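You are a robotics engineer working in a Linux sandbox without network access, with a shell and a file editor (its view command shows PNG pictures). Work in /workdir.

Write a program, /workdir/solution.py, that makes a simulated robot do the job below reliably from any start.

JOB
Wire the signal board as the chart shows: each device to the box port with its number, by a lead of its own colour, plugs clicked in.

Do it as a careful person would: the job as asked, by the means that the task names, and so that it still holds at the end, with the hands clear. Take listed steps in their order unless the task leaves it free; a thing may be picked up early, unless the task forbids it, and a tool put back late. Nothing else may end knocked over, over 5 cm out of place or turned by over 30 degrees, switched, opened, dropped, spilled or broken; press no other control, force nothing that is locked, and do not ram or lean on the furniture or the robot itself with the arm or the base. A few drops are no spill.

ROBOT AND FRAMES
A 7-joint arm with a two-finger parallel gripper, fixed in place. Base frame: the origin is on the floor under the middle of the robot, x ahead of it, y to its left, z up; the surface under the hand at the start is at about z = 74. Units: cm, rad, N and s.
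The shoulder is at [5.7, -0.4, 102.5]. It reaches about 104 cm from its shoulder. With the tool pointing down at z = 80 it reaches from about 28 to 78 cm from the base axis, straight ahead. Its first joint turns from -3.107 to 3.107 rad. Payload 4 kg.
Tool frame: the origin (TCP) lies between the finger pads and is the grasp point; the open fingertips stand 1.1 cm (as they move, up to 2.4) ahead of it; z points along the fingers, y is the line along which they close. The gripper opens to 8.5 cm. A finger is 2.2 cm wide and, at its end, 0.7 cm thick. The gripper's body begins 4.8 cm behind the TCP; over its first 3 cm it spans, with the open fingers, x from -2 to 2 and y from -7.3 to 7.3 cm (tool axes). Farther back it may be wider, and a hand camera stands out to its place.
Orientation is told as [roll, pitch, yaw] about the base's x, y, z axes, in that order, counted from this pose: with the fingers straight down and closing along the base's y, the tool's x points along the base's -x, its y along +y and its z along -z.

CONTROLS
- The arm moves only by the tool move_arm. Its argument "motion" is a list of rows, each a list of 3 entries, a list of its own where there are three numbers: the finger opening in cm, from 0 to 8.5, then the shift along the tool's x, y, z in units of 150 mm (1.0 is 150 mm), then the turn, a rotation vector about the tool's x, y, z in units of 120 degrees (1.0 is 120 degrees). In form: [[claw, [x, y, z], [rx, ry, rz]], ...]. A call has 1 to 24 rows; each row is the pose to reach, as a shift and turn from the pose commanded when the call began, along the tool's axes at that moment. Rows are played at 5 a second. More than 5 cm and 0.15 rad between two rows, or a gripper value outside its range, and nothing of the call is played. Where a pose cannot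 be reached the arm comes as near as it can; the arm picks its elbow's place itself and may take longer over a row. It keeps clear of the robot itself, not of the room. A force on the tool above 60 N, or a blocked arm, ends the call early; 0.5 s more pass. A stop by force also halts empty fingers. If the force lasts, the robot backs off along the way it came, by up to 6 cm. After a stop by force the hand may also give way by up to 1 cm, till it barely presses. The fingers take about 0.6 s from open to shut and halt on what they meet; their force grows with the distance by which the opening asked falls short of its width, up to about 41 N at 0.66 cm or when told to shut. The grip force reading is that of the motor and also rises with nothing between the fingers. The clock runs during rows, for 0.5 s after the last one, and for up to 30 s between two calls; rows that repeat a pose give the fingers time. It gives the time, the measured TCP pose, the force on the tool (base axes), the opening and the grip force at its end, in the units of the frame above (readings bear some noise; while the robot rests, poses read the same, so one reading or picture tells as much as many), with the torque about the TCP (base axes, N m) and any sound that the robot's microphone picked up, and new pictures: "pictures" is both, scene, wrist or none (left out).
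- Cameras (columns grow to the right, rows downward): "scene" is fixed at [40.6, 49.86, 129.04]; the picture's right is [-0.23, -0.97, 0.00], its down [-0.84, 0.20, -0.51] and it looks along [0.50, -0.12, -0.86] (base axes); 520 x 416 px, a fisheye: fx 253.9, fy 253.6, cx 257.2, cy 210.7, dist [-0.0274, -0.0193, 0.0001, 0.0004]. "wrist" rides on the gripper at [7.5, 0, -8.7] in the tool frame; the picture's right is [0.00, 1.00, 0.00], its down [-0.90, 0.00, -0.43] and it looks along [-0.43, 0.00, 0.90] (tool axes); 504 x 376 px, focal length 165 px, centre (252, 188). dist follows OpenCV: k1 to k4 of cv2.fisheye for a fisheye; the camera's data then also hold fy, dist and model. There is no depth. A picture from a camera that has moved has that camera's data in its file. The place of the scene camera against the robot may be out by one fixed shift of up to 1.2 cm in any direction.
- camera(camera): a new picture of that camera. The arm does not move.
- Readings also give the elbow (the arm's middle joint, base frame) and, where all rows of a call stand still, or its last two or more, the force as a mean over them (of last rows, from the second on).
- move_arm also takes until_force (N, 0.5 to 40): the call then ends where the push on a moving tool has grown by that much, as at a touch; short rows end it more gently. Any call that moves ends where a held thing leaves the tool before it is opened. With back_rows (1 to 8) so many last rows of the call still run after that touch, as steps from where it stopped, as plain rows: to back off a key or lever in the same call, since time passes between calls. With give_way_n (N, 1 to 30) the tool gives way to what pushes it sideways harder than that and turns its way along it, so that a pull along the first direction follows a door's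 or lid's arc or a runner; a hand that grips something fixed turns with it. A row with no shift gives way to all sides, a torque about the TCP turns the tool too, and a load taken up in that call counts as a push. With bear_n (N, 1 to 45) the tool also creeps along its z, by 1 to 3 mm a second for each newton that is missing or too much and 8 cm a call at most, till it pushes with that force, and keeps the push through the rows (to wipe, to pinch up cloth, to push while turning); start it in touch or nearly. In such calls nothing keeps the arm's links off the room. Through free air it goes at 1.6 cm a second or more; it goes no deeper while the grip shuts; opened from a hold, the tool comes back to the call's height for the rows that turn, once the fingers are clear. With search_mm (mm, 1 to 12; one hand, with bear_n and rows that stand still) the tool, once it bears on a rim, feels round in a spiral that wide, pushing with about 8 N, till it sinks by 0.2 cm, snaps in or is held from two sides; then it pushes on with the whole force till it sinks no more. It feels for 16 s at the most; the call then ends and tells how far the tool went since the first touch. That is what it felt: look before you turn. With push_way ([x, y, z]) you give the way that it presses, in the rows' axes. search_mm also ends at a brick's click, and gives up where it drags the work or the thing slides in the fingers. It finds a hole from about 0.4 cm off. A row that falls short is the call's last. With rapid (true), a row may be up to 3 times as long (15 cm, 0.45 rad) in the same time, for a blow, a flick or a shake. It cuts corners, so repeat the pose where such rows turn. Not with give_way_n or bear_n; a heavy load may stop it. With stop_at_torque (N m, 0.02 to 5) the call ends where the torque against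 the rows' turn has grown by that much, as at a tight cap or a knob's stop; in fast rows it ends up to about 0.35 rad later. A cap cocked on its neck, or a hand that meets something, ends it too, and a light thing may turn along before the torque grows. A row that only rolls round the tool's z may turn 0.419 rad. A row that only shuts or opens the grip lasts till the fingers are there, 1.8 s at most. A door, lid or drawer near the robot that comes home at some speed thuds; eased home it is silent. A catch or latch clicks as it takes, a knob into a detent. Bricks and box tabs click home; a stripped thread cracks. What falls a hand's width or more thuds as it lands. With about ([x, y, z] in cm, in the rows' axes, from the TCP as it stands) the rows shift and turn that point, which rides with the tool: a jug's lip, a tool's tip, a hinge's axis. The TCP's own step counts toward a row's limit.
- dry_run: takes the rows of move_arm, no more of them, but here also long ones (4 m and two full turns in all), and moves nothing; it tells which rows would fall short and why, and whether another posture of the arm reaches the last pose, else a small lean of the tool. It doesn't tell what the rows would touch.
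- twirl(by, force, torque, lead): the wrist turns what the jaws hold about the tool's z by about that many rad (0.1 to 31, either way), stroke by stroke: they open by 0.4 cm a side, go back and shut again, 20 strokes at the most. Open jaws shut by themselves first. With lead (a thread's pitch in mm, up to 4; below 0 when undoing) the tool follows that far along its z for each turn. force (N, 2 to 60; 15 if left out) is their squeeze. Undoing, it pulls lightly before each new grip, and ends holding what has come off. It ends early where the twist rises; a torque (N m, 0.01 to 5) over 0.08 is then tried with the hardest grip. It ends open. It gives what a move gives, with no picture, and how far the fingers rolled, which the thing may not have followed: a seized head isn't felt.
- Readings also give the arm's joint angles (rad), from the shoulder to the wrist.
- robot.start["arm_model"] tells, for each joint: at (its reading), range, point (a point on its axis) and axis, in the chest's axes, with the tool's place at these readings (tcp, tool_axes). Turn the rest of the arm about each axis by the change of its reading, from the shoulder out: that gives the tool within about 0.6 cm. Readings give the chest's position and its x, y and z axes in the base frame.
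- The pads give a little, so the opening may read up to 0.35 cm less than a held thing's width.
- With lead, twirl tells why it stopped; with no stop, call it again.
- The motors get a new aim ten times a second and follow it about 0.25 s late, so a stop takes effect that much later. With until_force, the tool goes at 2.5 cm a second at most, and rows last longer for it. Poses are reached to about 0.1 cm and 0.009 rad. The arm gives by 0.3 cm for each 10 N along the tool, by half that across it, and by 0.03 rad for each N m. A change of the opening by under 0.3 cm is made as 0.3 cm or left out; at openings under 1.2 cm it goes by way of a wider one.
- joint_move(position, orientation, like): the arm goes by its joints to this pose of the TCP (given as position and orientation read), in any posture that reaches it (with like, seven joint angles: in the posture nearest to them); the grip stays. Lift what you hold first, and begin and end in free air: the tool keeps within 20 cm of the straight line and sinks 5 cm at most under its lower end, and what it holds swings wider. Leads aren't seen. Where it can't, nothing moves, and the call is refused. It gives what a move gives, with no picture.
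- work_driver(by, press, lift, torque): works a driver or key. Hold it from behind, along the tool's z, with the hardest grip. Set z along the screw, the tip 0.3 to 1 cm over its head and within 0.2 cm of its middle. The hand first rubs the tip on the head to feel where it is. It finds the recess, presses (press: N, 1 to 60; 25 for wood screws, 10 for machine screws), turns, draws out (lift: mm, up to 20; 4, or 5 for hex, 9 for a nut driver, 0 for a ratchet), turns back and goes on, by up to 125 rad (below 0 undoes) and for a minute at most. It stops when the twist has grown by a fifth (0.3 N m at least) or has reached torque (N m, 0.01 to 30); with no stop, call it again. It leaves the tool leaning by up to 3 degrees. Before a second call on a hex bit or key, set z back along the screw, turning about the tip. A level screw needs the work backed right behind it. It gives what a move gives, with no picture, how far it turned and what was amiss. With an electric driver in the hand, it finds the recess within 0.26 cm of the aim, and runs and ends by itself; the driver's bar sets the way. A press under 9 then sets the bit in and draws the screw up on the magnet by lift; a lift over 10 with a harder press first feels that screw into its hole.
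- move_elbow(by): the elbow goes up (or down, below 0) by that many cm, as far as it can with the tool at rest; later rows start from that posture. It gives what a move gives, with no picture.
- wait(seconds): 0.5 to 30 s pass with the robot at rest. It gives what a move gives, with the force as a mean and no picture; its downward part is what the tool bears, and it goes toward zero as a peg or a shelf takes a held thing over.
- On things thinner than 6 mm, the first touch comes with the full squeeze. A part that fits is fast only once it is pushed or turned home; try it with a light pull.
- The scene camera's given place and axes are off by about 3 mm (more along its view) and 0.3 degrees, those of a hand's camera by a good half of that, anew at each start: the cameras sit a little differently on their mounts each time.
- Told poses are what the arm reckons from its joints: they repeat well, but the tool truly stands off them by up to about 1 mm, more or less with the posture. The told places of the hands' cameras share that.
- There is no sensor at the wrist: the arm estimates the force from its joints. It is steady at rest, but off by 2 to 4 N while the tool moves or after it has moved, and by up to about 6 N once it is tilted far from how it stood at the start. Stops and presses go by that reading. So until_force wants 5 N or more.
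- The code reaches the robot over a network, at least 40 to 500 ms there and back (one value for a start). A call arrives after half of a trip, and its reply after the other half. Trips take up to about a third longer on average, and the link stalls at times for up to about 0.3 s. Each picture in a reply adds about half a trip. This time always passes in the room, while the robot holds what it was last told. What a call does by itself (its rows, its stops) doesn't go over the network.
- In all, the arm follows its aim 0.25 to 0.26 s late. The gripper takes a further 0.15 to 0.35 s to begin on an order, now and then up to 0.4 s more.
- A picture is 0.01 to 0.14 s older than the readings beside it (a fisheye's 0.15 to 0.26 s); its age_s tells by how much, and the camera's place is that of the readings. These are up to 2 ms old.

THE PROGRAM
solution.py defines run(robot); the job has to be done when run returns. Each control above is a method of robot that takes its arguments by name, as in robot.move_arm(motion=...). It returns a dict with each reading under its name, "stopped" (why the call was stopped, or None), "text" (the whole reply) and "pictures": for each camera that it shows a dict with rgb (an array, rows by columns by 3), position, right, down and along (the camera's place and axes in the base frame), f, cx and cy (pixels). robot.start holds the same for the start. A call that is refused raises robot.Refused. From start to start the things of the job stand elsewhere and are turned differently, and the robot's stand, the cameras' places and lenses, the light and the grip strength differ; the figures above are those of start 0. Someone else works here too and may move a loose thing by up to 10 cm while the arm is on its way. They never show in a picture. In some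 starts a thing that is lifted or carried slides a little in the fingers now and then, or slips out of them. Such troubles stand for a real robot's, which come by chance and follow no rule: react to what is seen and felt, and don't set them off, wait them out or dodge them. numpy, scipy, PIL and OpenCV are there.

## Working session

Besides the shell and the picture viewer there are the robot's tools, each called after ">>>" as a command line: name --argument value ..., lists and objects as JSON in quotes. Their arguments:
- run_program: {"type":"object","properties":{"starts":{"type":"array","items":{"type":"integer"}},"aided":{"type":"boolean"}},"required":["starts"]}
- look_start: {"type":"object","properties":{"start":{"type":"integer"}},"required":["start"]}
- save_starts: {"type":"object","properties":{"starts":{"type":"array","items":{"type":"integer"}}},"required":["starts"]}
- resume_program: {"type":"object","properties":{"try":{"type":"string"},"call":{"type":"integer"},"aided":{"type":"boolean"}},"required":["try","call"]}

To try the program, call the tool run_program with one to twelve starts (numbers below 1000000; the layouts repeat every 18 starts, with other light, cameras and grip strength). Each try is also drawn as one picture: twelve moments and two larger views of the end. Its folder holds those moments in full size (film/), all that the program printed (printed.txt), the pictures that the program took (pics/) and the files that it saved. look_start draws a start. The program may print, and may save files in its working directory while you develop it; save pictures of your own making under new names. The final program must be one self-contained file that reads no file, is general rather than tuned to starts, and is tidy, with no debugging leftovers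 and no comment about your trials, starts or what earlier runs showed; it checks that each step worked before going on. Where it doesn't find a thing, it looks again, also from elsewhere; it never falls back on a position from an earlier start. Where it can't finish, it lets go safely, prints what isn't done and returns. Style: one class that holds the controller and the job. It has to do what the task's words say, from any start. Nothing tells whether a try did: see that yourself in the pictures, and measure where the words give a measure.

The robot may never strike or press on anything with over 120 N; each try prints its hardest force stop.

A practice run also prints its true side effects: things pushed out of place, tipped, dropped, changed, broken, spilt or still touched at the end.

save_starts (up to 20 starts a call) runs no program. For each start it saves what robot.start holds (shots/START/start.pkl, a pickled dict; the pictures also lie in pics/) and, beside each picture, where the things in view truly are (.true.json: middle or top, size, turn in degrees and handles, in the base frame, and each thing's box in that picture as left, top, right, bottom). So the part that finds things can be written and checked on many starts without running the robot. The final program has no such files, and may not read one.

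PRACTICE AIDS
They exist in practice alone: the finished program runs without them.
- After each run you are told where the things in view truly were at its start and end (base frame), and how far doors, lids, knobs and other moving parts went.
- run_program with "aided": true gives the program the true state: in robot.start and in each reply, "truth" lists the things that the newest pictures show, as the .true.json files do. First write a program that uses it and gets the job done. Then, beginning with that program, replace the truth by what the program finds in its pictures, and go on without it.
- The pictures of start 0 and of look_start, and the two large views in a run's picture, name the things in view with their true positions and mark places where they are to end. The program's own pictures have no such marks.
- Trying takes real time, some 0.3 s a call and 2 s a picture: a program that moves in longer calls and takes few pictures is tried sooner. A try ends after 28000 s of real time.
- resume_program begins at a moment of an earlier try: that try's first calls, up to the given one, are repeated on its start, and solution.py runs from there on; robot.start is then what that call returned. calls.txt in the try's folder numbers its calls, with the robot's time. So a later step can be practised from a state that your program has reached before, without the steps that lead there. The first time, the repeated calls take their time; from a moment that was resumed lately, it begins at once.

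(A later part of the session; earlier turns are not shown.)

>>> run_program --starts '[108,109,110,111,112,113,114,115,116,117,118,119]'

```text
start 108: the program ran to its end; ended at 1684 s after 841 calls; force stops 0; side effects: none; picture: runs/079_start108/film.png
truly, at the start (base frame, cm): yellow lead middle [69.1, 34.4, 74.3]; yellow plug middle [68.3, 24.3, 74.8], turned 111.0 degrees; yellow plug middle [71.7, 24.6, 74.8], turned 153.0 degrees; blue lead middle [43.0, 41.1, 74.3]; blue plug middle [38.1, 32.3, 74.8], turned 28.0 degrees; blue plug middle [41.4, 31.2, 74.8], turned 133.0 degrees; yellow lead middle [71.2, 43.4, 74.5]; yellow plug middle [70.0, 33.4, 74.8], turned -7.0 degrees; yellow plug middle [73.7, 33.5, 74.8], turned 5.0 degrees; blue lead middle [49.6, 42.2, 74.3]; blue plug middle [48.4, 32.2, 74.8], turned 50.0 degrees; blue plug middle [51.8, 32.4, 74.8], turned 155.0 degrees; red lead middle [40.3, 2.4, 74.3]; red plug middle [37.0, 12.0, 74.8], turned -144.0 degrees; red plug middle [40.4, 12.5, 74.8], turned -17.0 degrees; blue lead middle [70.0, -22.1, 74.3]
truly, at the end (base frame, cm): yellow lead middle [58.5, 17.1, 86.2]; yellow plug middle [51.2, 15.3, 79.6], turned 154.0 degrees; yellow plug middle [60.3, 11.3, 79.6], turned -60.0 degrees; blue lead middle [56.4, 24.9, 80.7]; blue plug middle [51.2, 19.7, 79.7], turned 101.0 degrees; blue plug middle [60.3, 23.8, 79.6], turned -53.0 degrees; yellow lead middle [58.4, 22.5, 86.2]; yellow plug middle [51.2, 23.8, 79.6], turned 149.0 degrees; yellow plug middle [60.3, 15.5, 79.6], turned -27.0 degrees; blue lead middle [55.1, 18.7, 80.8]; blue plug middle [51.2, 11.3, 79.6], turned 137.0 degrees; blue plug middle [60.3, 19.7, 79.6], turned -27.0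 degrees; red lead middle [56.0, 11.5, 85.8]; red plug middle [51.3, 7.0, 79.6], turned -89.0 degrees; red plug middle [60.3, 7.0, 79.6], turned -74.0 degrees; blue lead middle [59.6, 1.4, 85.2]
Every device is wired to its port.

start 109: the program ran to its end; ended at 1381 s after 669 calls; force stops 0; side effects: none; picture: runs/079_start109/film.png
truly, at the start (base frame, cm): yellow lead middle [62.1, 52.5, 74.3]; yellow plug middle [60.5, 42.5, 74.8], turned 110.0 degrees; yellow plug middle [63.9, 42.6, 74.8], turned 160.0 degrees; blue lead middle [40.1, 52.4, 74.3]; blue plug middle [37.8, 42.6, 74.8], turned 43.0 degrees; blue plug middle [41.2, 42.4, 74.8], turned 148.0 degrees; yellow lead middle [73.6, 54.6, 74.3]; yellow plug middle [72.8, 44.6, 74.8], turned 115.0 degrees; yellow plug middle [76.1, 44.9, 74.8], turned 164.0 degrees; blue lead middle [53.0, 56.3, 74.3]; blue plug middle [52.6, 46.2, 74.8], turned 54.0 degrees; blue plug middle [56.0, 46.7, 74.8], turned 159.0 degrees; red lead middle [37.6, 11.8, 74.3]; red plug middle [36.4, 21.9, 74.8], turned -156.0 degrees; red plug middle [39.8, 21.7, 74.8], turned -29.0 degrees; blue lead middle [62.6, -19.8, 74.3]
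truly, at the end (base frame, cm): yellow lead middle [58.3, 27.1, 86.3]; yellow plug middle [51.2, 25.4, 79.6], turned 161.0 degrees; yellow plug middle [60.3, 21.2, 79.6], turned -43.0 degrees; blue lead middle [56.0, 35.6, 82.5]; blue plug middle [51.2, 29.7, 79.6], turned 91.0 degrees; blue plug middle [60.3, 33.7, 79.6], turned -55.0 degrees; yellow lead middle [59.0, 13.7, 84.7]; yellow plug middle [51.3, 8.7, 79.6], turned 137.0 degrees; yellow plug middle [60.3, 12.8, 79.6], turned -58.0 degrees; blue lead middle [56.4, 23.4, 83.5]; blue plug middle [51.2, 21.2, 79.6], turned 143.0 degrees; blue plug middle [60.3, 29.5, 79.6], turned -50.0 degrees; red lead middle [57.3, 21.6, 85.8]; red plug middle [60.3, 17.1, 79.6], turned -43.0 degrees; red plug middle [51.3, 17.0, 79.6], turned 147.0 degrees; blue lead middle [59.1, 11.6, 86.6]
Every device is wired to its port.

start 110: the program ran to its end; ended at 1402 s after 674 calls; force stops 0; side effects: none; picture: runs/079_start110/film.png
truly, at the start (base frame, cm): yellow lead middle [62.5, 38.3, 74.3]; yellow plug middle [60.3, 28.5, 74.8], turned 107.0 degrees; yellow plug middle [63.7, 28.3, 74.8], turned 156.0 degrees; blue lead middle [40.4, 38.8, 74.3]; blue plug middle [40.6, 28.8, 74.8], turned 57.0 degrees; blue plug middle [43.9, 29.4, 74.8], turned 162.0 degrees; yellow lead middle [67.5, 42.0, 74.3]; yellow plug middle [67.8, 31.9, 74.8], turned 121.0 degrees; yellow plug middle [71.1, 32.5, 74.8], turned 170.0 degrees; blue lead middle [55.6, 36.5, 74.3]; blue plug middle [53.3, 26.7, 74.8], turned 43.0 degrees; blue plug middle [56.7, 26.5, 74.8], turned 148.0 degrees; red lead middle [37.2, -5.5, 74.3]; red plug middle [36.9, 4.7, 74.8], turned -161.0 degrees; red plug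 middle [40.2, 4.2, 74.8], turned -34.0 degrees; blue lead middle [62.0, -34.6, 74.3]
truly, at the end (base frame, cm): yellow lead middle [54.6, 5.0, 83.9]; yellow plug middle [51.2, 10.3, 79.6], turned 146.0 degrees; yellow plug middle [60.3, 6.3, 79.6], turned -63.0 degrees; blue lead middle [58.7, 14.8, 81.1]; blue plug middle [51.3, 14.7, 79.6], turned 92.0 degrees; blue plug middle [60.3, 18.7, 79.6], turned -41.0 degrees; yellow lead middle [58.7, -1.9, 84.7]; yellow plug middle [51.3, -6.5, 79.6], turned 122.0 degrees; yellow plug middle [60.3, -2.2, 79.6], turned -79.0 degrees; blue lead middle [56.1, 14.1, 83.0]; blue plug middle [51.2, 6.2, 79.6], turned 123.0 degrees; blue plug middle [60.3, 14.6, 79.6], turned -62.0 degrees; red lead middle [55.8, 6.4, 86.1]; red plug middle [51.2, 2.0, 79.6], turned -93.0 degrees; red plug middle [60.3, 2.0, 79.6], turned -107.0 degrees; blue lead middle [58.6, -3.6, 86.0]
Trouble: the hand was stopped on its way: stopped in row 6: the held thing left the tool; the commanded pose is now the measured one
Trouble: the fingers met something beside the plug
Trouble: the fingers met something beside the plug
Trouble: the fingers met something beside the plug
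Every device is wired to its port.

start 111: the program ran to its end; ended at 1366 s after 647 calls; force stops 0; side effects: none; picture: runs/079_start111/film.png
truly, at the start (base frame, cm): yellow lead middle [70.6, 40.0, 75.1]; yellow plug middle [70.6, 30.0, 74.8], turned 35.0 degrees; yellow plug middle [73.8, 31.1, 74.8], turned -166.0 degrees; blue lead middle [43.1, 37.5, 74.3]; blue plug middle [37.4, 29.3, 74.8], turned 21.0 degrees; blue plug middle [40.4, 27.8, 74.8], turned 127.0 degrees; yellow lead middle [69.2, 47.4, 74.3]; yellow plug middle [66.1, 37.7, 74.8], turned 86.0 degrees; yellow plug middle [69.4, 37.2, 74.8], turned 161.0 degrees; blue lead middle [60.2, 46.7, 74.3]; blue plug middle [55.1, 38.1, 74.8], turned 26.0 degrees; blue plug middle [58.3, 36.9, 74.8], turned 131.0 degrees; red lead middle [41.7, 8.0, 74.3]; red plug middle [37.5, 17.1, 74.8], turned -146.0 degrees; red plug middle [40.8, 18.1, 74.8], turned -34.0 degrees; blue lead middle [64.3, -15.5, 74.3]
truly, at the end (base frame, cm): yellow lead middle [56.9, 20.0, 87.4]; yellow plug middle [51.2, 20.4, 79.6], turned 161.0 degrees; yellow plug middle [60.3, 16.2, 79.6], turned 136.0 degrees; blue lead middle [55.9, 30.6, 82.4]; blue plug middle [51.2, 24.6, 79.6], turned 102.0 degrees; blue plug middle [60.3, 28.9, 79.6], turned -54.0 degrees; yellow lead middle [59.1, 27.0, 87.0]; yellow plug middle [51.3, 28.8, 79.6], turned 149.0 degrees; yellow plug middle [60.3, 20.3, 79.6], turned -88.0 degrees; blue lead middle [54.7, 24.1, 83.4]; blue plug middle [51.3, 16.2, 79.6], turned 142.0 degrees; blue plug middle [60.3, 24.5, 79.6], turned -70.0 degrees; red lead middle [56.1, 8.4, 82.8]; red plug middle [60.3, 12.0, 79.6], turned -40.0 degrees; red plug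 middle [51.3, 12.1, 79.6], turned 143.0 degrees; blue lead middle [54.7, 1.0, 84.5]
Every device is wired to its port.

start 112: the program ran to its end; ended at 1514 s after 661 calls; force stops 0; side effects: none; picture: runs/079_start112/film.png
truly, at the start (base frame, cm): yellow lead middle [57.0, 43.5, 74.3]; yellow plug middle [55.3, 33.5, 74.8], turned 100.0 degrees; yellow plug middle [58.7, 33.5, 74.8], turned 161.0 degrees; blue lead middle [34.0, 33.6, 74.3]; blue plug middle [31.5, 23.8, 74.8], turned 42.0 degrees; blue plug middle [34.9, 23.6, 74.8], turned 147.0 degrees; yellow lead middle [69.9, 31.9, 74.3]; yellow plug middle [65.4, 22.8, 74.8], turned 93.0 degrees; yellow plug middle [68.7, 21.8, 74.8], turned 143.0 degrees; blue lead middle [49.9, 42.5, 74.3]; blue plug middle [48.5, 32.5, 74.8], turned 48.0 degrees; blue plug middle [51.9, 32.6, 74.8], turned 153.0 degrees; red lead middle [35.4, 5.5, 74.3]; red plug middle [34.0, 15.6, 74.8], turned -155.0 degrees; red plug middle [37.4, 15.4, 74.8], turned -29.0 degrees; blue lead middle [62.4, -22.6, 74.3]
truly, at the end (base frame, cm): yellow lead middle [50.6, 16.8, 82.5]; yellow plug middle [46.3, 23.7, 79.6], turned 154.0 degrees; yellow plug middle [55.3, 15.4, 79.6], turned -63.0 degrees; blue lead middle [51.9, 24.7, 80.7]; blue plug middle [46.3, 19.7, 79.6], turned 89.0 degrees; blue plug middle [55.3, 23.8, 79.6], turned -50.0 degrees; yellow lead middle [53.5, 17.5, 85.2]; yellow plug middle [46.2, 15.4, 79.6], turned 145.0 degrees; yellow plug middle [55.3, 11.3, 79.6], turned -30.0 degrees; blue lead middle [52.8, 16.9, 81.7]; blue plug middle [46.2, 11.2, 79.6], turned 117.0 degrees; blue plug middle [55.3, 19.6, 79.6], turned -34.0 degrees; red lead middle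 [50.8, 11.4, 86.3]; red plug middle [46.3, 7.1, 79.6], turned -90.0 degrees; red plug middle [55.3, 7.0, 79.6], turned -84.0 degrees; blue lead middle [53.5, 1.0, 86.6]
Trouble: the fingers met something beside the plug
Every device is wired to its port.

start 113: the program ran to its end; ended at 1678 s after 808 calls; force stops 0; side effects: none; picture: runs/079_start113/film.png
truly, at the start (base frame, cm): yellow lead middle [76.0, 39.7, 74.3]; yellow plug middle [76.4, 29.6, 74.8], turned 119.0 degrees; blue lead middle [55.4, 44.6, 74.3]; blue plug middle [48.9, 36.9, 74.8], turned 16.0 degrees; blue plug middle [51.8, 35.2, 74.8], turned 121.0 degrees; yellow lead middle [72.7, 47.6, 74.5]; yellow plug middle [73.2, 37.5, 74.8], turned -168.0 degrees; yellow plug middle [76.6, 38.2, 74.8], turned -160.0 degrees; blue lead middle [62.6, 50.9, 74.3]; blue plug middle [64.1, 41.0, 74.8], turned 65.0 degrees; blue plug middle [67.3, 42.0, 74.8], turned 170.0 degrees; red lead middle [52.5, 7.0, 74.3]; blue lead middle [72.5, -23.0, 74.3]; blue plug middle [70.5, -13.0, 74.8], turned -74.0 degrees; blue plug middle [73.9, -13.0, 74.8], turned -48.0 degrees; yellow lead middle [65.2, -24.5, 74.3]
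truly, at the end (base frame, cm): yellow lead middle [68.7, 8.4, 84.6]; yellow plug middle [61.2, 3.6, 79.6], turned 112.0 degrees; yellow plug middle [70.3, 7.8, 79.6], turned -69.0 degrees; blue lead middle [64.8, 30.8, 82.6]; blue plug middle [61.2, 24.6, 79.6], turned 102.0 degrees; blue plug middle [70.3, 28.8, 79.6], turned -53.0 degrees; yellow lead middle [64.6, 15.4, 82.5]; yellow plug middle [61.2, 20.4, 79.6], turned -23.0 degrees; yellow plug middle [70.3, 16.2, 79.6], turned 119.0 degrees; blue lead middle [64.7, 24.1, 83.0]; blue plug middle [61.2, 16.2, 79.6], turned 137.0 degrees; blue plug middle [70.3, 24.5, 79.6], turned -56.0 degrees; red lead middle [65.8, 16.1, 86.5]; red plug middle [61.2, 12.0, 79.6], turned -93.0 degrees; red plug middle [70.3, 12.0, 79.6], turned -85.0 degrees; blue lead middle [68.5, 6.4, 86.2]
Trouble: the fingers met something beside the plug
Every device is wired to its port.

start 114: the program ran to its end; ended at 2526 s after 1135 calls; force stops 0; side effects: none; picture: runs/079_start114/film.png
truly, at the start (base frame, cm): yellow lead middle [72.7, 53.9, 74.3]; yellow plug middle [70.3, 44.1, 74.8], turned 106.0 degrees; yellow plug middle [73.7, 43.8, 74.8], turned 155.0 degrees; blue lead middle [50.7, 42.3, 74.3]; blue plug middle [49.7, 32.0, 74.8], turned 33.0 degrees; blue plug middle [53.0, 32.8, 74.8], turned 28.0 degrees; yellow lead middle [78.8, 53.9, 74.3]; yellow plug middle [77.5, 43.9, 74.8], turned 112.0 degrees; yellow plug middle [80.9, 44.0, 74.8], turned 161.0 degrees; blue lead middle [51.4, 50.6, 74.5]; blue plug middle [54.2, 41.2, 74.8], turned 16.0 degrees; blue plug middle [57.3, 42.4, 74.8], turned 28.0 degrees; red lead middle [47.4, 7.4, 74.3]; red plug middle [47.2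, 17.5, 74.8], turned -161.0 degrees; red plug middle [50.6, 17.0, 74.8], turned -35.0 degrees; blue lead middle [72.9, -18.7, 74.3]
truly, at the end (base frame, cm): yellow lead middle [67.5, 11.3, 88.8]; yellow plug middle [70.2, 8.6, 79.7], turned -100.0 degrees; yellow plug middle [70.3, 12.8, 79.6], turned 18.0 degrees; blue lead middle [65.3, 36.1, 84.8]; blue plug middle [61.2, 29.6, 79.6], turned 122.0 degrees; blue plug middle [70.3, 33.8, 79.6], turned -60.0 degrees; yellow lead middle [68.9, 32.2, 86.8]; yellow plug middle [61.2, 33.8, 79.6], turned 134.0 degrees; yellow plug middle [70.3, 25.4, 79.6], turned -89.0 degrees; blue lead middle [64.6, 29.2, 83.2]; blue plug middle [61.2, 21.2, 79.6], turned 149.0 degrees; blue plug middle [70.3, 29.6, 79.6], turned -49.0 degrees; red lead middle [67.5, 21.2, 86.7]; red plug middle [70.3, 17.0, 79.6], turned -65.0 degrees; red plug middle [61.3, 17.1, 79.6], turned 148.0 degrees; blue lead middle [68.3, 11.7, 81.9]
Trouble: the fingers did not close on the plug alone
Trouble: the fingers did not close on the plug alone
Trouble: the fingers met something beside the plug
Trouble: the fingers met something beside the plug
Trouble: the fingers met something beside the plug
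Trouble: the plug has turned in the fingers
Trouble: the fingers did not close on the plug alone
Trouble: the lead's other plug does not hang free
Trouble: the lead's other plug does not hang free
Trouble: the socket cannot be reached
Every device is wired to its port.

start 115: the program ran to its end; ended at 2317 s after 1135 calls; force stops 0; side effects: none; picture: runs/079_start115/film.png
truly, at the start (base frame, cm): yellow lead middle [72.0, 33.5, 74.3]; yellow plug middle [70.3, 23.5, 74.8], turned 100.0 degrees; yellow plug middle [73.7, 23.5, 74.8], turned 161.0 degrees; blue lead middle [53.8, 34.4, 74.3]; blue plug middle [55.5, 24.5, 74.8], turned 66.0 degrees; blue plug middle [58.7, 25.7, 74.8], turned 171.0 degrees; yellow lead middle [82.5, 28.8, 74.3]; yellow plug middle [79.6, 19.1, 74.8], turned 103.0 degrees; yellow plug middle [83.0, 18.7, 74.8], turned 153.0 degrees; blue lead middle [64.4, 33.8, 74.3]; blue plug middle [63.4, 23.8, 74.8], turned 50.0 degrees; blue plug middle [66.8, 24.1, 74.8], turned 156.0 degrees; red lead middle [51.1, -3.6, 74.3]; red plug middle [49.1, 6.3, 74.8], turned -151.0 degrees; red plug middle [52.5, 6.4, 74.8], turned -25.0 degrees; blue lead middle [79.5, -30.3, 74.8]
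truly, at the end (base frame, cm): yellow lead middle [69.1, 0.3, 84.1]; yellow plug middle [70.3, 1.2, 79.6], turned 75.0 degrees; yellow plug middle [61.3, 5.3, 79.6], turned -110.0 degrees; blue lead middle [65.1, -15.1, 80.8]; blue plug middle [70.3, -15.6, 79.6], turned 42.0 degrees; blue plug middle [61.3, -7.3, 79.6], turned 122.0 degrees; yellow lead middle [66.3, 8.3, 82.9]; yellow plug middle [70.3, 5.4, 79.6], turned -11.0 degrees; yellow plug middle [61.1, 13.8, 79.6], turned -44.0 degrees; blue lead middle [68.3, 8.9, 87.3]; blue plug middle [70.3, 13.8, 79.6], turned 80.0 degrees; blue plug middle [61.2, 9.6, 79.6], turned -144.0 degrees; red lead middle [67.6, -7.3, 86.7]; red plug middle [61.3, -3.1, 79.6], turned -146.0 degrees; red plug middle [70.3, -3.1, 79.6], turned 69.0 degrees; blue lead middle [69.4, 2.8, 86.5]
Trouble: the hand was stopped on its way: stopped in row 1: the held thing left the tool; the commanded pose is now the measured one
Trouble: the fingers did not close on the plug alone
Trouble: the plug did not click in
Trouble: the hand was stopped on its way: stopped in row 6: the held thing left the tool; the commanded pose is now the measured one
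Every device is wired to its port.

start 116: the program ran to its end; ended at 4233 s after 1746 calls; force stops 0; side effects: none; picture: runs/079_start116/film.png
truly, at the start (base frame, cm): yellow lead middle [71.2, 29.1, 74.3]; yellow plug middle [72.3, 21.4, 74.8], turned 18.0 degrees; yellow plug middle [75.5, 20.3, 74.8], turned 150.0 degrees; blue lead middle [47.0, 37.1, 74.3]; blue plug middle [48.4, 27.1, 74.8], turned 64.0 degrees; blue plug middle [51.6, 28.2, 74.8], turned 170.0 degrees; yellow lead middle [74.3, 41.0, 74.3]; blue lead middle [60.8, 42.5, 74.3]; blue plug middle [57.5, 33.1, 74.8], turned 37.0 degrees; blue plug middle [60.8, 32.5, 74.8], turned 142.0 degrees; red lead middle [43.3, -2.8, 74.3]; red plug middle [43.7, 7.3, 74.8], turned -151.0 degrees; red plug middle [47.0, 6.6, 74.8], turned -50.0 degrees; blue lead middle [67.8, -33.2, 74.3]; blue plug middle [65.4, -23.4, 74.8], turned -84.0 degrees; blue plug middle [68.8, -23.1, 74.8], turned -92.0 degrees
truly, at the end (base frame, cm): yellow lead middle [59.8, 12.2, 84.4]; yellow plug middle [65.2, 6.2, 79.6], turned 120.0 degrees; yellow plug middle [56.1, 10.3, 79.7], turned -166.0 degrees; blue lead middle [61.4, 19.9, 81.5]; blue plug middle [56.2, 14.6, 79.6], turned 93.0 degrees; blue plug middle [65.3, 18.8, 79.6], turned -74.0 degrees; yellow lead middle [63.6, -11.3, 81.9]; yellow plug middle [56.1, -14.8, 79.6], turned 117.0 degrees; yellow plug middle [65.3, -6.4, 79.6], turned -65.0 degrees; blue lead middle [60.2, 13.8, 81.3]; blue plug middle [56.3, 6.3, 79.6], turned 146.0 degrees; blue plug middle [65.3, 14.5, 79.6], turned -46.0 degrees; red lead middle [61.0, 6.4, 86.2]; red plug middle [56.3, 2.1, 79.6], turned -87.0 degrees; red plug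 middle [65.3, 2.0, 79.6], turned -99.0 degrees; blue lead middle [63.9, -10.5, 84.7]
Trouble: the plug has turned in the fingers
Trouble: the fingers did not close on the plug alone
Trouble: the fingers met something beside the plug
Trouble: the fingers did not close on the plug alone
Trouble: the fingers did not close on the plug alone
Trouble: the fingers did not close on the plug alone
Trouble: the fingers met something beside the plug
Trouble: the fingers did not close on the plug alone
Trouble: the fingers did not close on the plug alone
Trouble: the fingers met something beside the plug
Trouble: the fingers met something beside the plug
Not done: the leads to ports 3

start 117: the program ran to its end; ended at 1684 s after 822 calls; force stops 0; side effects: none; picture: runs/079_start117/film.png
truly, at the start (base frame, cm): yellow lead middle [61.7, 43.2, 74.3]; yellow plug middle [60.0, 33.3, 74.8], turned 110.0 degrees; yellow plug middle [63.4, 33.3, 74.8], turned 159.0 degrees; blue lead middle [41.5, 40.5, 74.3]; blue plug middle [40.9, 30.5, 74.8], turned 53.0 degrees; blue plug middle [44.3, 30.9, 74.8], turned 158.0 degrees; yellow lead middle [71.8, 36.8, 74.3]; yellow plug middle [67.4, 27.7, 74.8], turned 93.0 degrees; blue lead middle [50.9, 42.1, 74.3]; blue plug middle [51.6, 32.1, 74.8], turned 60.0 degrees; blue plug middle [54.9, 32.9, 74.8], turned 166.0 degrees; red lead middle [36.1, 7.0, 74.3]; red plug middle [38.3, 16.9, 74.8], turned 173.0 degrees; red plug middle [41.5, 15.6, 74.8], turned -61.0 degrees; blue lead middle [62.1, -29.0, 74.3]; blue plug middle [60.5, -19.0, 74.8], turned -76.0 degrees
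truly, at the end (base frame, cm): yellow lead middle [59.2, 22.6, 86.0]; yellow plug middle [51.3, 23.8, 79.6], turned 151.0 degrees; yellow plug middle [60.3, 15.4, 79.6], turned -55.0 degrees; blue lead middle [58.7, 21.3, 82.0]; blue plug middle [51.3, 19.6, 79.6], turned 93.0 degrees; blue plug middle [60.3, 23.8, 79.6], turned -47.0 degrees; yellow lead middle [58.4, 16.4, 87.3]; yellow plug middle [51.3, 15.4, 79.6], turned 143.0 degrees; yellow plug middle [60.3, 11.2, 79.6], turned -79.0 degrees; blue lead middle [56.9, 17.8, 82.1]; blue plug middle [51.2, 11.2, 79.6], turned 136.0 degrees; blue plug middle [60.3, 19.6, 79.6], turned -52.0 degrees; red lead middle [55.9, 11.4, 86.0]; red plug middle [51.2, 7.0, 79.6], turned -91.0 degrees; red plug middle [60.3, 7.0, 79.6], turned -113.0 degrees; blue lead middle [58.5, 1.4, 86.0]
Trouble: the hand was stopped on its way: stopped in row 8: the held thing left the tool; the commanded pose is now the measured one
Trouble: the hand was stopped on its way: stopped in row 1: the held thing left the tool; the commanded pose is now the measured one
Trouble: the fingers met something beside the plug
Every device is wired to its port.

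start 118: the program ran to its end; ended at 1444 s after 692 calls; force stops 0; side effects: none; picture: runs/079_start118/film.png
truly, at the start (base frame, cm): yellow lead middle [74.9, 30.9, 74.3]; yellow plug middle [71.9, 21.2, 74.8], turned 99.0 degrees; yellow plug middle [75.2, 20.8, 74.8], turned 143.0 degrees; blue lead middle [53.5, 40.0, 74.3]; blue plug middle [52.0, 30.1, 74.8], turned 48.0 degrees; blue plug middle [55.4, 30.2, 74.8], turned 153.0 degrees; yellow lead middle [75.4, 40.4, 74.4]; yellow plug middle [74.7, 30.3, 74.8], turned -39.0 degrees; yellow plug middle [78.2, 30.7, 74.8], turned 14.0 degrees; blue lead middle [60.7, 37.0, 74.3]; blue plug middle [58.7, 27.2, 74.8], turned 45.0 degrees; blue plug middle [62.0, 27.1, 74.8], turned 150.0 degrees; red lead middle [45.7, -10.0, 74.3]; red plug middle [44.7, -0.1, 74.8], turned -162.0 degrees; red plug middle [48.1, -0.3, 74.8], turned -72.0 degrees; blue lead middle [67.9, -36.1, 74.3]
truly, at the end (base frame, cm): yellow lead middle [63.7, 12.0, 84.5]; yellow plug middle [56.2, 10.4, 79.6], turned 109.0 degrees; yellow plug middle [65.3, 6.2, 79.6], turned -44.0 degrees; blue lead middle [61.0, 20.8, 82.3]; blue plug middle [56.3, 14.6, 79.6], turned 92.0 degrees; blue plug middle [65.3, 18.8, 79.6], turned -66.0 degrees; yellow lead middle [63.7, -1.4, 84.1]; yellow plug middle [56.2, -6.4, 79.6], turned 130.0 degrees; yellow plug middle [65.3, -2.2, 79.6], turned -66.0 degrees; blue lead middle [60.7, 13.3, 81.6]; blue plug middle [56.3, 6.2, 79.6], turned 119.0 degrees; blue plug middle [65.3, 14.7, 79.6], turned -57.0 degrees; red lead middle [61.9, 3.8, 87.8]; red plug middle [56.2, 2.0, 79.6], turned -85.0 degrees; red plug middle [65.3, 2.0, 79.6], turned -44.0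 degrees; blue lead middle [62.3, -2.6, 86.5]
Trouble: the fingers met something beside the plug
Every device is wired to its port.

start 119: the program ran to its end; ended at 2360 s after 1085 calls; force stops 0; side effects: none; picture: runs/079_start119/film.png
truly, at the start (base frame, cm): yellow lead middle [78.9, 37.0, 74.3]; yellow plug middle [73.6, 28.4, 74.8], turned 88.0 degrees; yellow plug middle [76.7, 27.1, 74.8], turned 137.0 degrees; blue lead middle [55.6, 48.7, 74.5]; blue plug middle [48.8, 41.1, 74.8], turned 146.0 degrees; blue plug middle [51.8, 39.5, 74.8], turned 147.0 degrees; yellow lead middle [74.8, 45.0, 74.3]; blue lead middle [60.4, 47.1, 74.8]; blue plug middle [61.5, 37.6, 74.8], turned 0.0 degrees; blue plug middle [64.5, 38.2, 74.9], turned 13.0 degrees; red lead middle [40.2, 1.8, 74.3]; red plug middle [42.1, 11.7, 74.8], turned 162.0 degrees; red plug middle [45.3, 10.5, 74.8], turned 163.0 degrees; blue lead middle [76.4, -16.7, 74.3]; yellow lead middle [60.4, -28.9, 74.3]; yellow plug middle [59.2, -18.9, 74.8], turned -39.0 degrees
truly, at the end (base frame, cm): yellow lead middle [63.7, 21.3, 86.8]; yellow plug middle [56.3, 20.4, 79.6], turned 151.0 degrees; yellow plug middle [65.3, 16.1, 79.6], turned -76.0 degrees; blue lead middle [60.7, 31.0, 84.4]; blue plug middle [56.2, 24.6, 79.6], turned 96.0 degrees; blue plug middle [65.3, 28.8, 79.6], turned -61.0 degrees; yellow lead middle [63.9, 26.9, 87.4]; yellow plug middle [56.3, 28.7, 79.6], turned 152.0 degrees; yellow plug middle [65.3, 20.4, 79.6], turned -97.0 degrees; blue lead middle [59.5, 24.2, 83.9]; blue plug middle [56.2, 16.2, 79.6], turned 139.0 degrees; blue plug middle [65.3, 24.6, 79.6], turned -65.0 degrees; red lead middle [60.8,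 16.4, 85.9]; red plug middle [56.3, 12.0, 79.6], turned -96.0 degrees; red plug middle [65.3, 12.0, 79.6], turned -81.0 degrees; blue lead middle [62.6, 7.5, 86.4]
Trouble: the fingers met something beside the plug
Trouble: the fingers met something beside the plug
Trouble: the plug did not click in
Trouble: the plug did not click in
Trouble: the plug did not click in
Every device is wired to its port.
```

```bash
cd /workdir; cat endv.py; python3 endv.py 079 114 116 115 119; ls runs/079_start114 runs/079_start114/film; cat ps.py
```

```text
import glob,os,cv2,numpy as np,sys,json
run=sys.argv[1]; starts=[int(a) for a in sys.argv[2:]]
rows=[]
for s in starts:
    d='runs/%s_start%d'%(run,s)
    fs=sorted([(int(os.path.basename(f).split('_')[0]),f) for f in glob.glob(d+'/pics/*_wrist.png')])[-6:]
    ims=[]
    for n,f in (fs[1],fs[4]):
        im=cv2.imread(f)[60:230,80:430]
        im=cv2.resize(im,None,fx=2.2,fy=2.2,interpolation=cv2.INTER_CUBIC)
        cv2.putText(im,'%d #%d'%(s,n),(5,22),0,0.8,(255,0,255),2); ims.append(im)
    rows.append(np.hstack(ims))
cv2.imwrite('v/e%d.png'%starts[0],np.vstack(rows))
runs/079_start114:
calls.txt
film
film.png
pics
printed.txt
solution.py

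runs/079_start114/film:
00_0s.png
01_65s.png
02_142s.png
03_226s.png
04_360s.png
05_572s.png
06_876s.png
07_1087s.png
08_1343s.png
09_1652s.png
10_2143s.png
11_2526s.png
import sys,cv2,numpy as np,glob,os
d='runs/'+sys.argv[1]; lo,hi=int(sys.argv[2]),int(sys.argv[3]); s=float(sys.argv[4]); cols=int(sys.argv[5]); every=int(sys.argv[6]) if len(sys.argv)>6 else 1
fs=sorted([(int(os.path.basename(f).split('_')[0]),f) for f in glob.glob(d+'/pics/*_wrist.png')])
fs=[(n,f) for n,f in fs if lo<=n<=hi][::every]
ims=[]
for n,f in fs:
    im=cv2.imread(f)[:260]
    im=cv2.resize(im,None,fx=s,fy=s,interpolation=cv2.INTER_AREA)
    cv2.putText(im,str(n),(5,16),0,0.55,(255,0,255),2);ims.append(im)
while len(ims)%cols: ims.append(ims[0]*0)
cv2.imwrite('v/s.png',np.vstack([np.hstack(ims[i:i+cols]) for i in range(0,len(ims),cols)]))
print(len(fs))
```

View /workdir/v/e114.png

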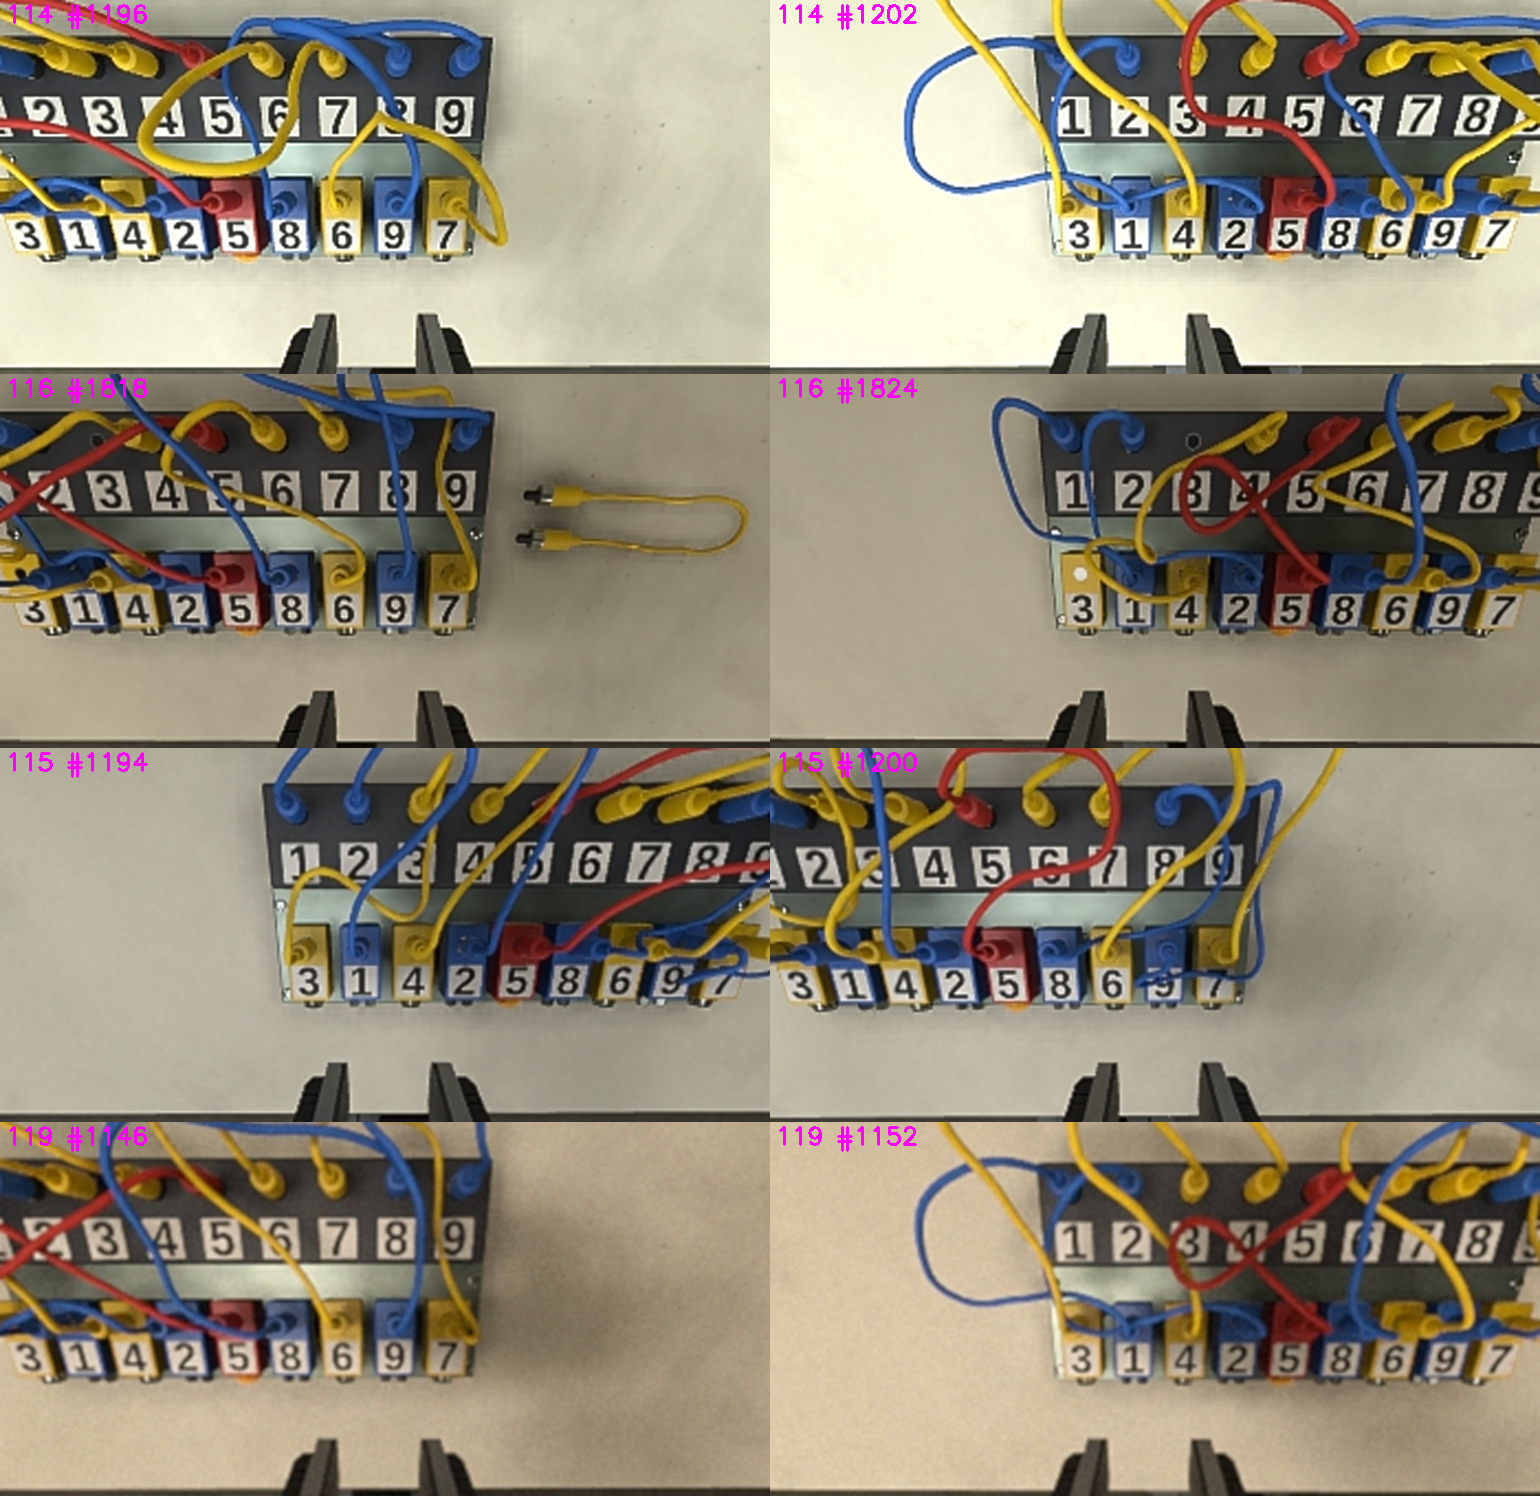

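```bash
cd /workdir; head -c 1500 runs/079_start114/calls.txt; echo; grep -n -i "pop\|snap\|left the tool" runs/079_start114/calls.txt | cut -c1-200 | head -60; ls runs/079_start114/pics | grep wrist.png | tr '\n' ' ' | sed 's/_wrist.png//g'
```

```text
1 1.1 s move_arm
2 10.2 s joint_move
3 12.4 s move_arm
4 14.3 s move_arm
5 14.6 s camera
6 18.9 s move_arm
7 19.2 s camera
8 25.8 s move_arm
9 26.0 s camera
10 29.8 s move_arm
11 30.1 s camera
12 33.2 s move_arm
13 33.5 s camera
14 36.6 s move_arm
15 36.9 s camera
16 41.2 s move_arm
17 42.4 s move_arm
18 45.0 s move_arm
19 46.2 s move_arm
20 49.4 s move_arm
21 49.7 s camera
22 52.2 s move_arm
23 52.5 s camera
24 56.9 s move_arm
25 57.2 s camera
26 59.5 s move_arm
27 59.8 s camera
28 65.2 s move_arm
29 65.5 s camera
30 67.3 s move_arm
31 67.6 s camera
32 72.9 s move_arm
33 74.5 s move_arm
34 76.3 s move_arm
35 78.5 s move_arm
36 79.5 s move_arm
37 81.3 s move_arm
38 82.9 s move_arm
39 88.1 s move_arm
40 93.3 s move_arm
41 97.1 s wait
42 97.4 s camera
43 103.3 s move_arm
44 105.1 s move_arm
45 108.2 s move_arm
46 109.5 s move_arm
47 112.2 s move_arm
48 113.8 s move_arm
49 115.4 s move_arm
50 116.8 s move_arm
51 117.9 s move_arm
52 119.7 s move_arm
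53 121.1 s move_arm
54 122.2 s move_arm
55 127.7 s move_arm
56 133.2 s move_arm
57 133.5 s camera
58 135.8 s move_arm
59 136.0 s camera
60 140.1 s move_arm
61 141.7 s move_arm
62 143.5 s move_arm
63 145.3 s move_arm
64 146.7 s move_arm
65 150.8 s move_arm
66 155.4 s move_arm
67 157.0 s move_arm
68 160.3 s move_arm
69 161.7 s move_arm
70 164.6 s move_arm
71 166.1 s move_arm
72 167.7 s move_arm
73 169.1 s move_arm
74 170.5 s move_arm
75 172.1 s move_arm
76 173.5 s move_arm
77 179.1 s move_arm
78 184.7 s move_arm
79 188.8 s move_arm
80 1
000 006 009 012 014 017 019 027 029 032 034 037 039 054 074 076 1007 1009 1011 1013 1015 1017 1019 1022 1024 1026 1028 1030 1032 1034 103 1045 1047 105 1064 1066 1068 1071 1074 1076 1078 107 1080 1082 1084 1086 1088 1090 1092 1103 1105 1122 1124 1127 1130 1133 1135 1137 1139 1154 1156 1168 1170 1194 1196 1198 1200 1202 1204 122 141 143 167 170 172 189 193 195 207 226 228 254 256 258 270 288 290 316 318 320 331 349 351 376 379 381 383 385 398 400 403 405 418 420 422 424 438 440 448 450 459 461 468 470 478 480 494 497 499 507 509 521 523 526 536 553 555 578 580 582 594 596 598 610 626 628 653 655 657 668 686 688 713 715 717 719 721 723 725 727 729 740 809 811 813 815 817 825 827 840 842 844 856 858 868 872 875 877 879 881 889 891 901 904 906 908 910 912 921 923 945 947 949 951 953 955 957 959 961 963 965 967 969 971 973 976 987 989 
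```

```bash
cd /workdir; cat src/50_plugs.py
```

```text
    # ----------------------------------------------------------------- plugs

    def tint(self, shot, colour):
        """How surely each pixel has this colour of lead, or is as "dark" as a pin, from 0 to 1."""
        if colour not in shot.tints:
            red, green, blue = np.moveaxis(shot.rgb / self.white, -1, 0)
            top = np.maximum(np.maximum(red, green), blue)
            light = np.percentile(top[shot.free > 0], 80)
            if colour == "dark":
                shot.tints[colour] = ramp(top / light, 0.75, 0.25).astype(np.float32)
            else:
                excess = {
                    "yellow": np.minimum(red - blue, 1.3 * (green - blue)) - 1.5 * np.maximum(green - red, 0),
                    "blue": np.minimum(blue - red, 1.7 * (blue - green)),
                    "red": np.minimum(red - blue, 1.3 * (red - green) - 0.6 * np.maximum(green - blue, 0)),
                }[colour]
                shot.tints[colour] = ramp(excess / (top + 0.1 * light), 0.12, 0.5).astype(np.float32)
        return shot.tints[colour]

    def from_above(self, shot, image, middle, reach, scale, height):
        """The image laid on a level square at that height, and the places of its cells."""
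        steps = np.arange(-reach * scale, reach * scale + 1) / scale
        x, y = np.meshgrid(steps + middle[0], steps + middle[1], indexing="ij")
        points = np.stack([x, y, 0 * x + height], -1)
        return sample(image, self.project(shot, points)), points

    def plug_score(self, shot, colour, centres, ways):
        """How much each pose looks like a plug in the picture: about 1 for a clear one."""
        sight = unit(centres - self.eye(shot)[0])
        side = unit(np.cross(ways, sight))
        frame = np.stack([ways, side, np.cross(ways, side)], -2)

        def mean(name, spots):
            pixels = self.project(shot, centres[..., None, :] + np.array(spots) @ frame)
            return (sample(self.tint(shot, name), pixels) * sample(shot.free, pixels)).mean(-1)

        barrel = mean(colour, [(s, k, np.sqrt(0.64 - k * k)) for s in (-0.85, 0, 0.85) for k in (-0.55, 0, 0.55)])
        beside = mean(colour, [(s, k, 0) for s in (-0.8, 0, 0.8) for k in (-1.2, 1.2)]
                      + [(-2.2, -0.9, 0), (-2.2, 0.9, 0)])
        nut = mean(colour, [(1.75, -0.3, 0.7), (1.75, 0.3, 0.7), (2.7, 0, 0.3)])
        boot = mean(colour, [(-1.8, 0, 0.3), (-2.3, 0, 0.2)])
        pin = mean("dark", [(2.6, 0, 0.3), (2.9, 0, 0.2)])
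        around = mean("dark", [(2.9, -1.0, 0), (2.9, 1.0, 0)])
        return barrel * (0.45 + 0.15 * boot + 0.4 * pin) - 0.4 * beside - 0.4 * nut - 0.1 * around

    def spot_plugs(self, shot, colours=COLOURS, height=None):
        """The plugs in one picture, taken to lie level at this height."""
        scale, found = 5, []
        height = self.table + PLUG_RADIUS if height is None else height
        eye = self.eye(shot)[0]
        middle = eye + shot.tool[:, 2] * (eye[2] - height) / max(-shot.tool[2, 2], 0.5)
        ways = level(np.radians(np.arange(0, 360, 10)))
        shifts = np.array([(x, y, 0) for x in np.arange(-0.8, 0.81, 0.2) for y in np.arange(-0.8, 0.81, 0.2)])
        for colour in colours:
            view, points = self.from_above(shot, self.tint(shot, colour) * shot.free, middle, 36, scale, height)
            depth = cv2.distanceTransform((view > 0.45).astype(np.uint8), cv2.DIST_L2, 5) / scale
            depth[(depth > 1.9) | (length(points - eye) > 2.0 * (eye[2] - height)) | self.hidden(points, eye)] = 0
            for _ in range(24):
                cell = np.unravel_index(np.argmax(depth), depth.shape)
                if depth[cell] < 0.55:
                    break
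                depth[length(points - points[cell]) < 1.5] = 0
                centres, tried = np.broadcast_arrays(points[cell] + shifts[:, None], ways)
                score = self.plug_score(shot, colour, centres, tried)
                best = np.unravel_index(np.argmax(score), score.shape)
                if score[best] > 0.55:
                    found.append(Record(colour=colour, centre=centres[best], way=tried[best], score=score[best]))
        return self.distinct(found)

    def hidden(self, points, eye):
        """Which points the devices or the chart cover, seen from the eye."""
        covered = np.zeros(points.shape[:-1], bool)
        start, ends = self.to_board(eye), self.to_board(points)
        for height in (0.0, -1.0, -2.0, -3.0):
            crossing = start + (ends - start) * ((height - start[2]) / (ends[..., 2:] - start[2]))
            covered |= ((np.abs(crossing[..., 1]) < PITCH * SLOTS / 2) & (crossing[..., 0] < DEVICE_SPAN[1])
                        & (crossing[..., 0] > DEVICE_SPAN[0] - (1.0 if height < 0 else 0)) & (ends[..., 2] < height))
        if self.chart is not None:
            start, ends = ((p - self.chart.origin) @ self.chart.axes for p in (eye, points))
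            crossing = start + (ends - start) * (start[0] / (start[0] - ends[..., :1] - 1e-6))
            covered |= (ends[..., 0] > 0) & (np.abs(crossing[..., 1]) < CHART_SIZE[0] / 2)
        return covered | (np.abs(self.to_board(points)[..., 1]) > 62)

    @staticmethod
    def distinct(plugs):
        kept = []
        for plug in sorted(plugs, key=lambda p: -p.score):
            if all(length(plug.centre - other.centre) > 1.45 for other in kept):
                kept.append(plug)
        return kept

    def outline_distance(self, shot, pixels, centre, way, part):
        """Signed distance, in pixels, from the outline of one part of a plug."""
        frame = axes_from(way, np.cross(way, centre - self.eye(shot)[0]))
        circle = level(np.arange(16) * np.pi / 8) @ frame.T
        rims = self.project(shot, np.concatenate([centre + place * way + radius * circle for place, radius in part]))
        corners = rims[cv2.convexHull(rims.astype(np.float32), returnPoints=False)[:, 0]]
        normals = unit(np.roll(corners, -1, 0) - corners) @ [[0, -1], [1, 0]]
        return (pixels @ normals.T - (corners * normals).sum(1)).max(1)

    def fit_plug(self, shots, plug, stiffness):
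        """Fits a plug's outline to the pictures.

        Its pose changes along, across and above itself, then in yaw and pitch; the
        stiffness tells how firmly each of these five is held to the given pose.
        """
        side = unit(np.cross(UP, plug.way))
        frame = np.array([plug.way, side, np.cross(plug.way, side)])

        def pose(change):
            return plug.centre + change[:3] @ frame, unit(frame[0] + change[3:] @ frame[1:] / TIP)

        def misfit(change, views):
            centre, way = pose(change)
            errors = [change * stiffness]
            for shot, pixels, tint, dark, weight in views:
                barrel, boot, nut, pin = (ramp(self.outline_distance(shot, pixels, centre, way, part), 1.2, -1.2)
                                          for part in (BARREL, BOOT, NUT, PIN))
                facing = np.dot(way, self.eye(shot)[0] - centre) > 0
                body = np.maximum(barrel, boot) * (1 - nut * facing)
                errors += [weight[0] * (body - tint), weight[1] * (1 - nut) * (pin - dark)]
            return np.concatenate(errors)

        change = np.zeros(5)
        for margin in (0.7, 0.35):
            centre, way = pose(change)
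            views = []
            for shot in shots:
                size = shot.f / np.dot(centre - self.eye(shot)[0], self.eye(shot)[1][:, 2])
                steps = np.arange(-int(5 * size), 5 * size, max(1, int(size / 7)))
                pixels = np.round(self.project(shot, centre)) + np.stack(np.meshgrid(steps, steps), -1).reshape(-1, 2)
                gap = [self.outline_distance(shot, pixels, centre, way, part) / size for part in (BARREL, NUT, PIN)]
                weight = np.array([gap[0] < margin, (gap[2] < margin) & (gap[1] > 0.1) & (gap[0] > 0.1)])
                weight = weight * sample(shot.free, pixels) * (steps[1] - steps[0]) * 7 / size
                used = weight.any(0)
                if used.any():
                    views.append((shot, pixels[used], *(sample(self.tint(shot, name), pixels[used])
                                                        for name in (plug.colour, "dark")), weight[:, used]))
            change = least_squares(misfit, change, args=(views,), loss="soft_l1", f_scale=0.5, max_nfev=12, xtol=1e-3).x
        centre, way = pose(change)
        score = min(self.plug_score(shot, plug.colour, centre, way) for shot in shots)
        return Record(colour=plug.colour, centre=centre, way=way, score=score)

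    def measure(self, shots, colour, around, reach):
        """The plugs of this colour near a point, in any attitude, from two pictures."""
        def best_of(centres, ways):
            centres, ways = np.broadcast_arrays(centres[:, None], ways)
            score = sum(self.plug_score(shot, colour, centres, ways) for shot in shots) / len(shots)
            score[centres[..., 2] + TIP * ways[..., 2] < self.table] = 0
            best = np.unravel_index(np.argmax(score), score.shape)
            return Record(colour=colour, centre=centres[best], way=ways[best], score=score[best])

        def directions(headings, pitches):
            headings, pitches = grid(headings, pitches)
            return np.cos(pitches)[:, None] * level(headings) + np.sin(pitches)[:, None] * UP

        eye, height = self.eye(shots[0])[0], self.table + PLUG_RADIUS
        coloured = self.tint(shots[0], colour) * shots[0].free
        view, points = self.from_above(shots[0], coloured, around, int(reach) + 4, 5, height)
        depth = cv2.distanceTransform((view > 0.45).astype(np.uint8), cv2.DIST_L2, 5) / 5
        solid = cv2.erode(self.tint(shots[1], colour), np.ones((5, 5)))
        shifts = np.column_stack(grid(*[[-0.6, -0.3, 0, 0.3, 0.6]] * 2, [-0.3, 0, 0.3]))
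        found = []
        for _ in range(40):
            cell = np.unravel_index(np.argmax(depth), depth.shape)
            if depth[cell] < 0.55:
                break
            depth[length(points - points[cell]) < 1.0] = 0
            centres = points[cell] + np.outer(np.arange(0, 9, 0.35), (eye - points[cell]) / (eye[2] - height))
            centres = centres[(sample(solid, self.project(shots[1], centres)) > 0.5)
                              & (self.fixture_gap(centres) > -0.3)
                              & (length((centres - around)[:, :2]) < reach + 1)]
            if len(centres):
                plug = best_of(centres, directions(np.radians(range(0, 360, 15)), np.radians(range(-75, 31, 15))))
                if plug.score > 0.35:
                    near = np.array([-0.15, 0, 0.15])
                    ways = directions(heading_of(plug.way) + near, np.arcsin(plug.way[2]) + near)
                    found.append(best_of(plug.centre + shifts, ways))
        plugs = [self.fit_plug(shots, plug, 1.0) for plug in self.distinct(found)[:5] if plug.score > 0.55]
        for k, plug in enumerate(plugs):
            if plug.centre[2] < height + 0.15 and abs(plug.way[2]) < 0.1:
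                flat = Record(colour=colour, centre=np.append(plug.centre[:2], height), way=level(heading_of(plug.way)))
                plugs[k] = self.fit_plug(shots, flat, np.array([1, 1, 1000, 1, 1000]))
        return self.distinct([plug for plug in plugs if plug.score > 0.7 and self.fixture_gap(plug.centre) > -0.3])

    def in_clear_view(self, shot, points):
        eye = self.eye(shot)[0]
        pixels = self.project(shot, points)
        inside = ((np.abs(pixels - shot.centre) < shot.centre - 12).all(-1)
                  & (sample(shot.free, pixels - [0, -10]) > 0.9))
        return inside & (length(points - eye) < 1.7 * (eye[2] - self.table)) & ~self.hidden(points, eye)

    def take_stock(self, shot):
        """Brings the list of loose plugs and the map of what lies on the table up to date."""
        found = [plug for plug in self.spot_plugs(shot) if plug.score > 0.65 and self.fixture_gap(plug.centre) > 0.5]
        unseen = [plug for plug in self.loose if not self.in_clear_view(shot, plug.centre)]
        self.loose = self.distinct(found + unseen)
        coloured = cv2.dilate(np.max([self.tint(shot, colour) for colour in COLOURS], 0), np.ones((3, 3)))
        seen = self.in_clear_view(shot, self.ground)
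        self.clutter[seen] = sample(coloured, self.project(shot, self.ground[seen])) > 0.5
        return found

    def room_at(self, points):
        """Distance on the table to the nearest lead seen there."""
        room = cv2.distanceTransform((~self.clutter).astype(np.uint8), cv2.DIST_L2, 5) * 0.4
        return sample(room, (points - self.ground[0, 0]) @ self.board.axes[:, 1::-1] / 0.4)
```

```bash
cd /workdir; python3 ps.py 079_start114 805 1000 0.62 5; python3 - <<'P'
import glob,os
d='runs/079_start114/pics'
print(open(d+'/889_wrist.json').read()[:900] if os.path.exists(d+'/889_wrist.json') else os.listdir(d)[:10])
P
```

```text
46
{"position": [50.42, 14.55, 111.12], "right": [1.0, -0.0044, 0.0024], "down": [-0.0049, -0.7751, 0.632], "along": [-0.0009, -0.6319, -0.7751], "f": 165.3, "cx": 252.0, "cy": 188.0, "age_s": 0.107}
```

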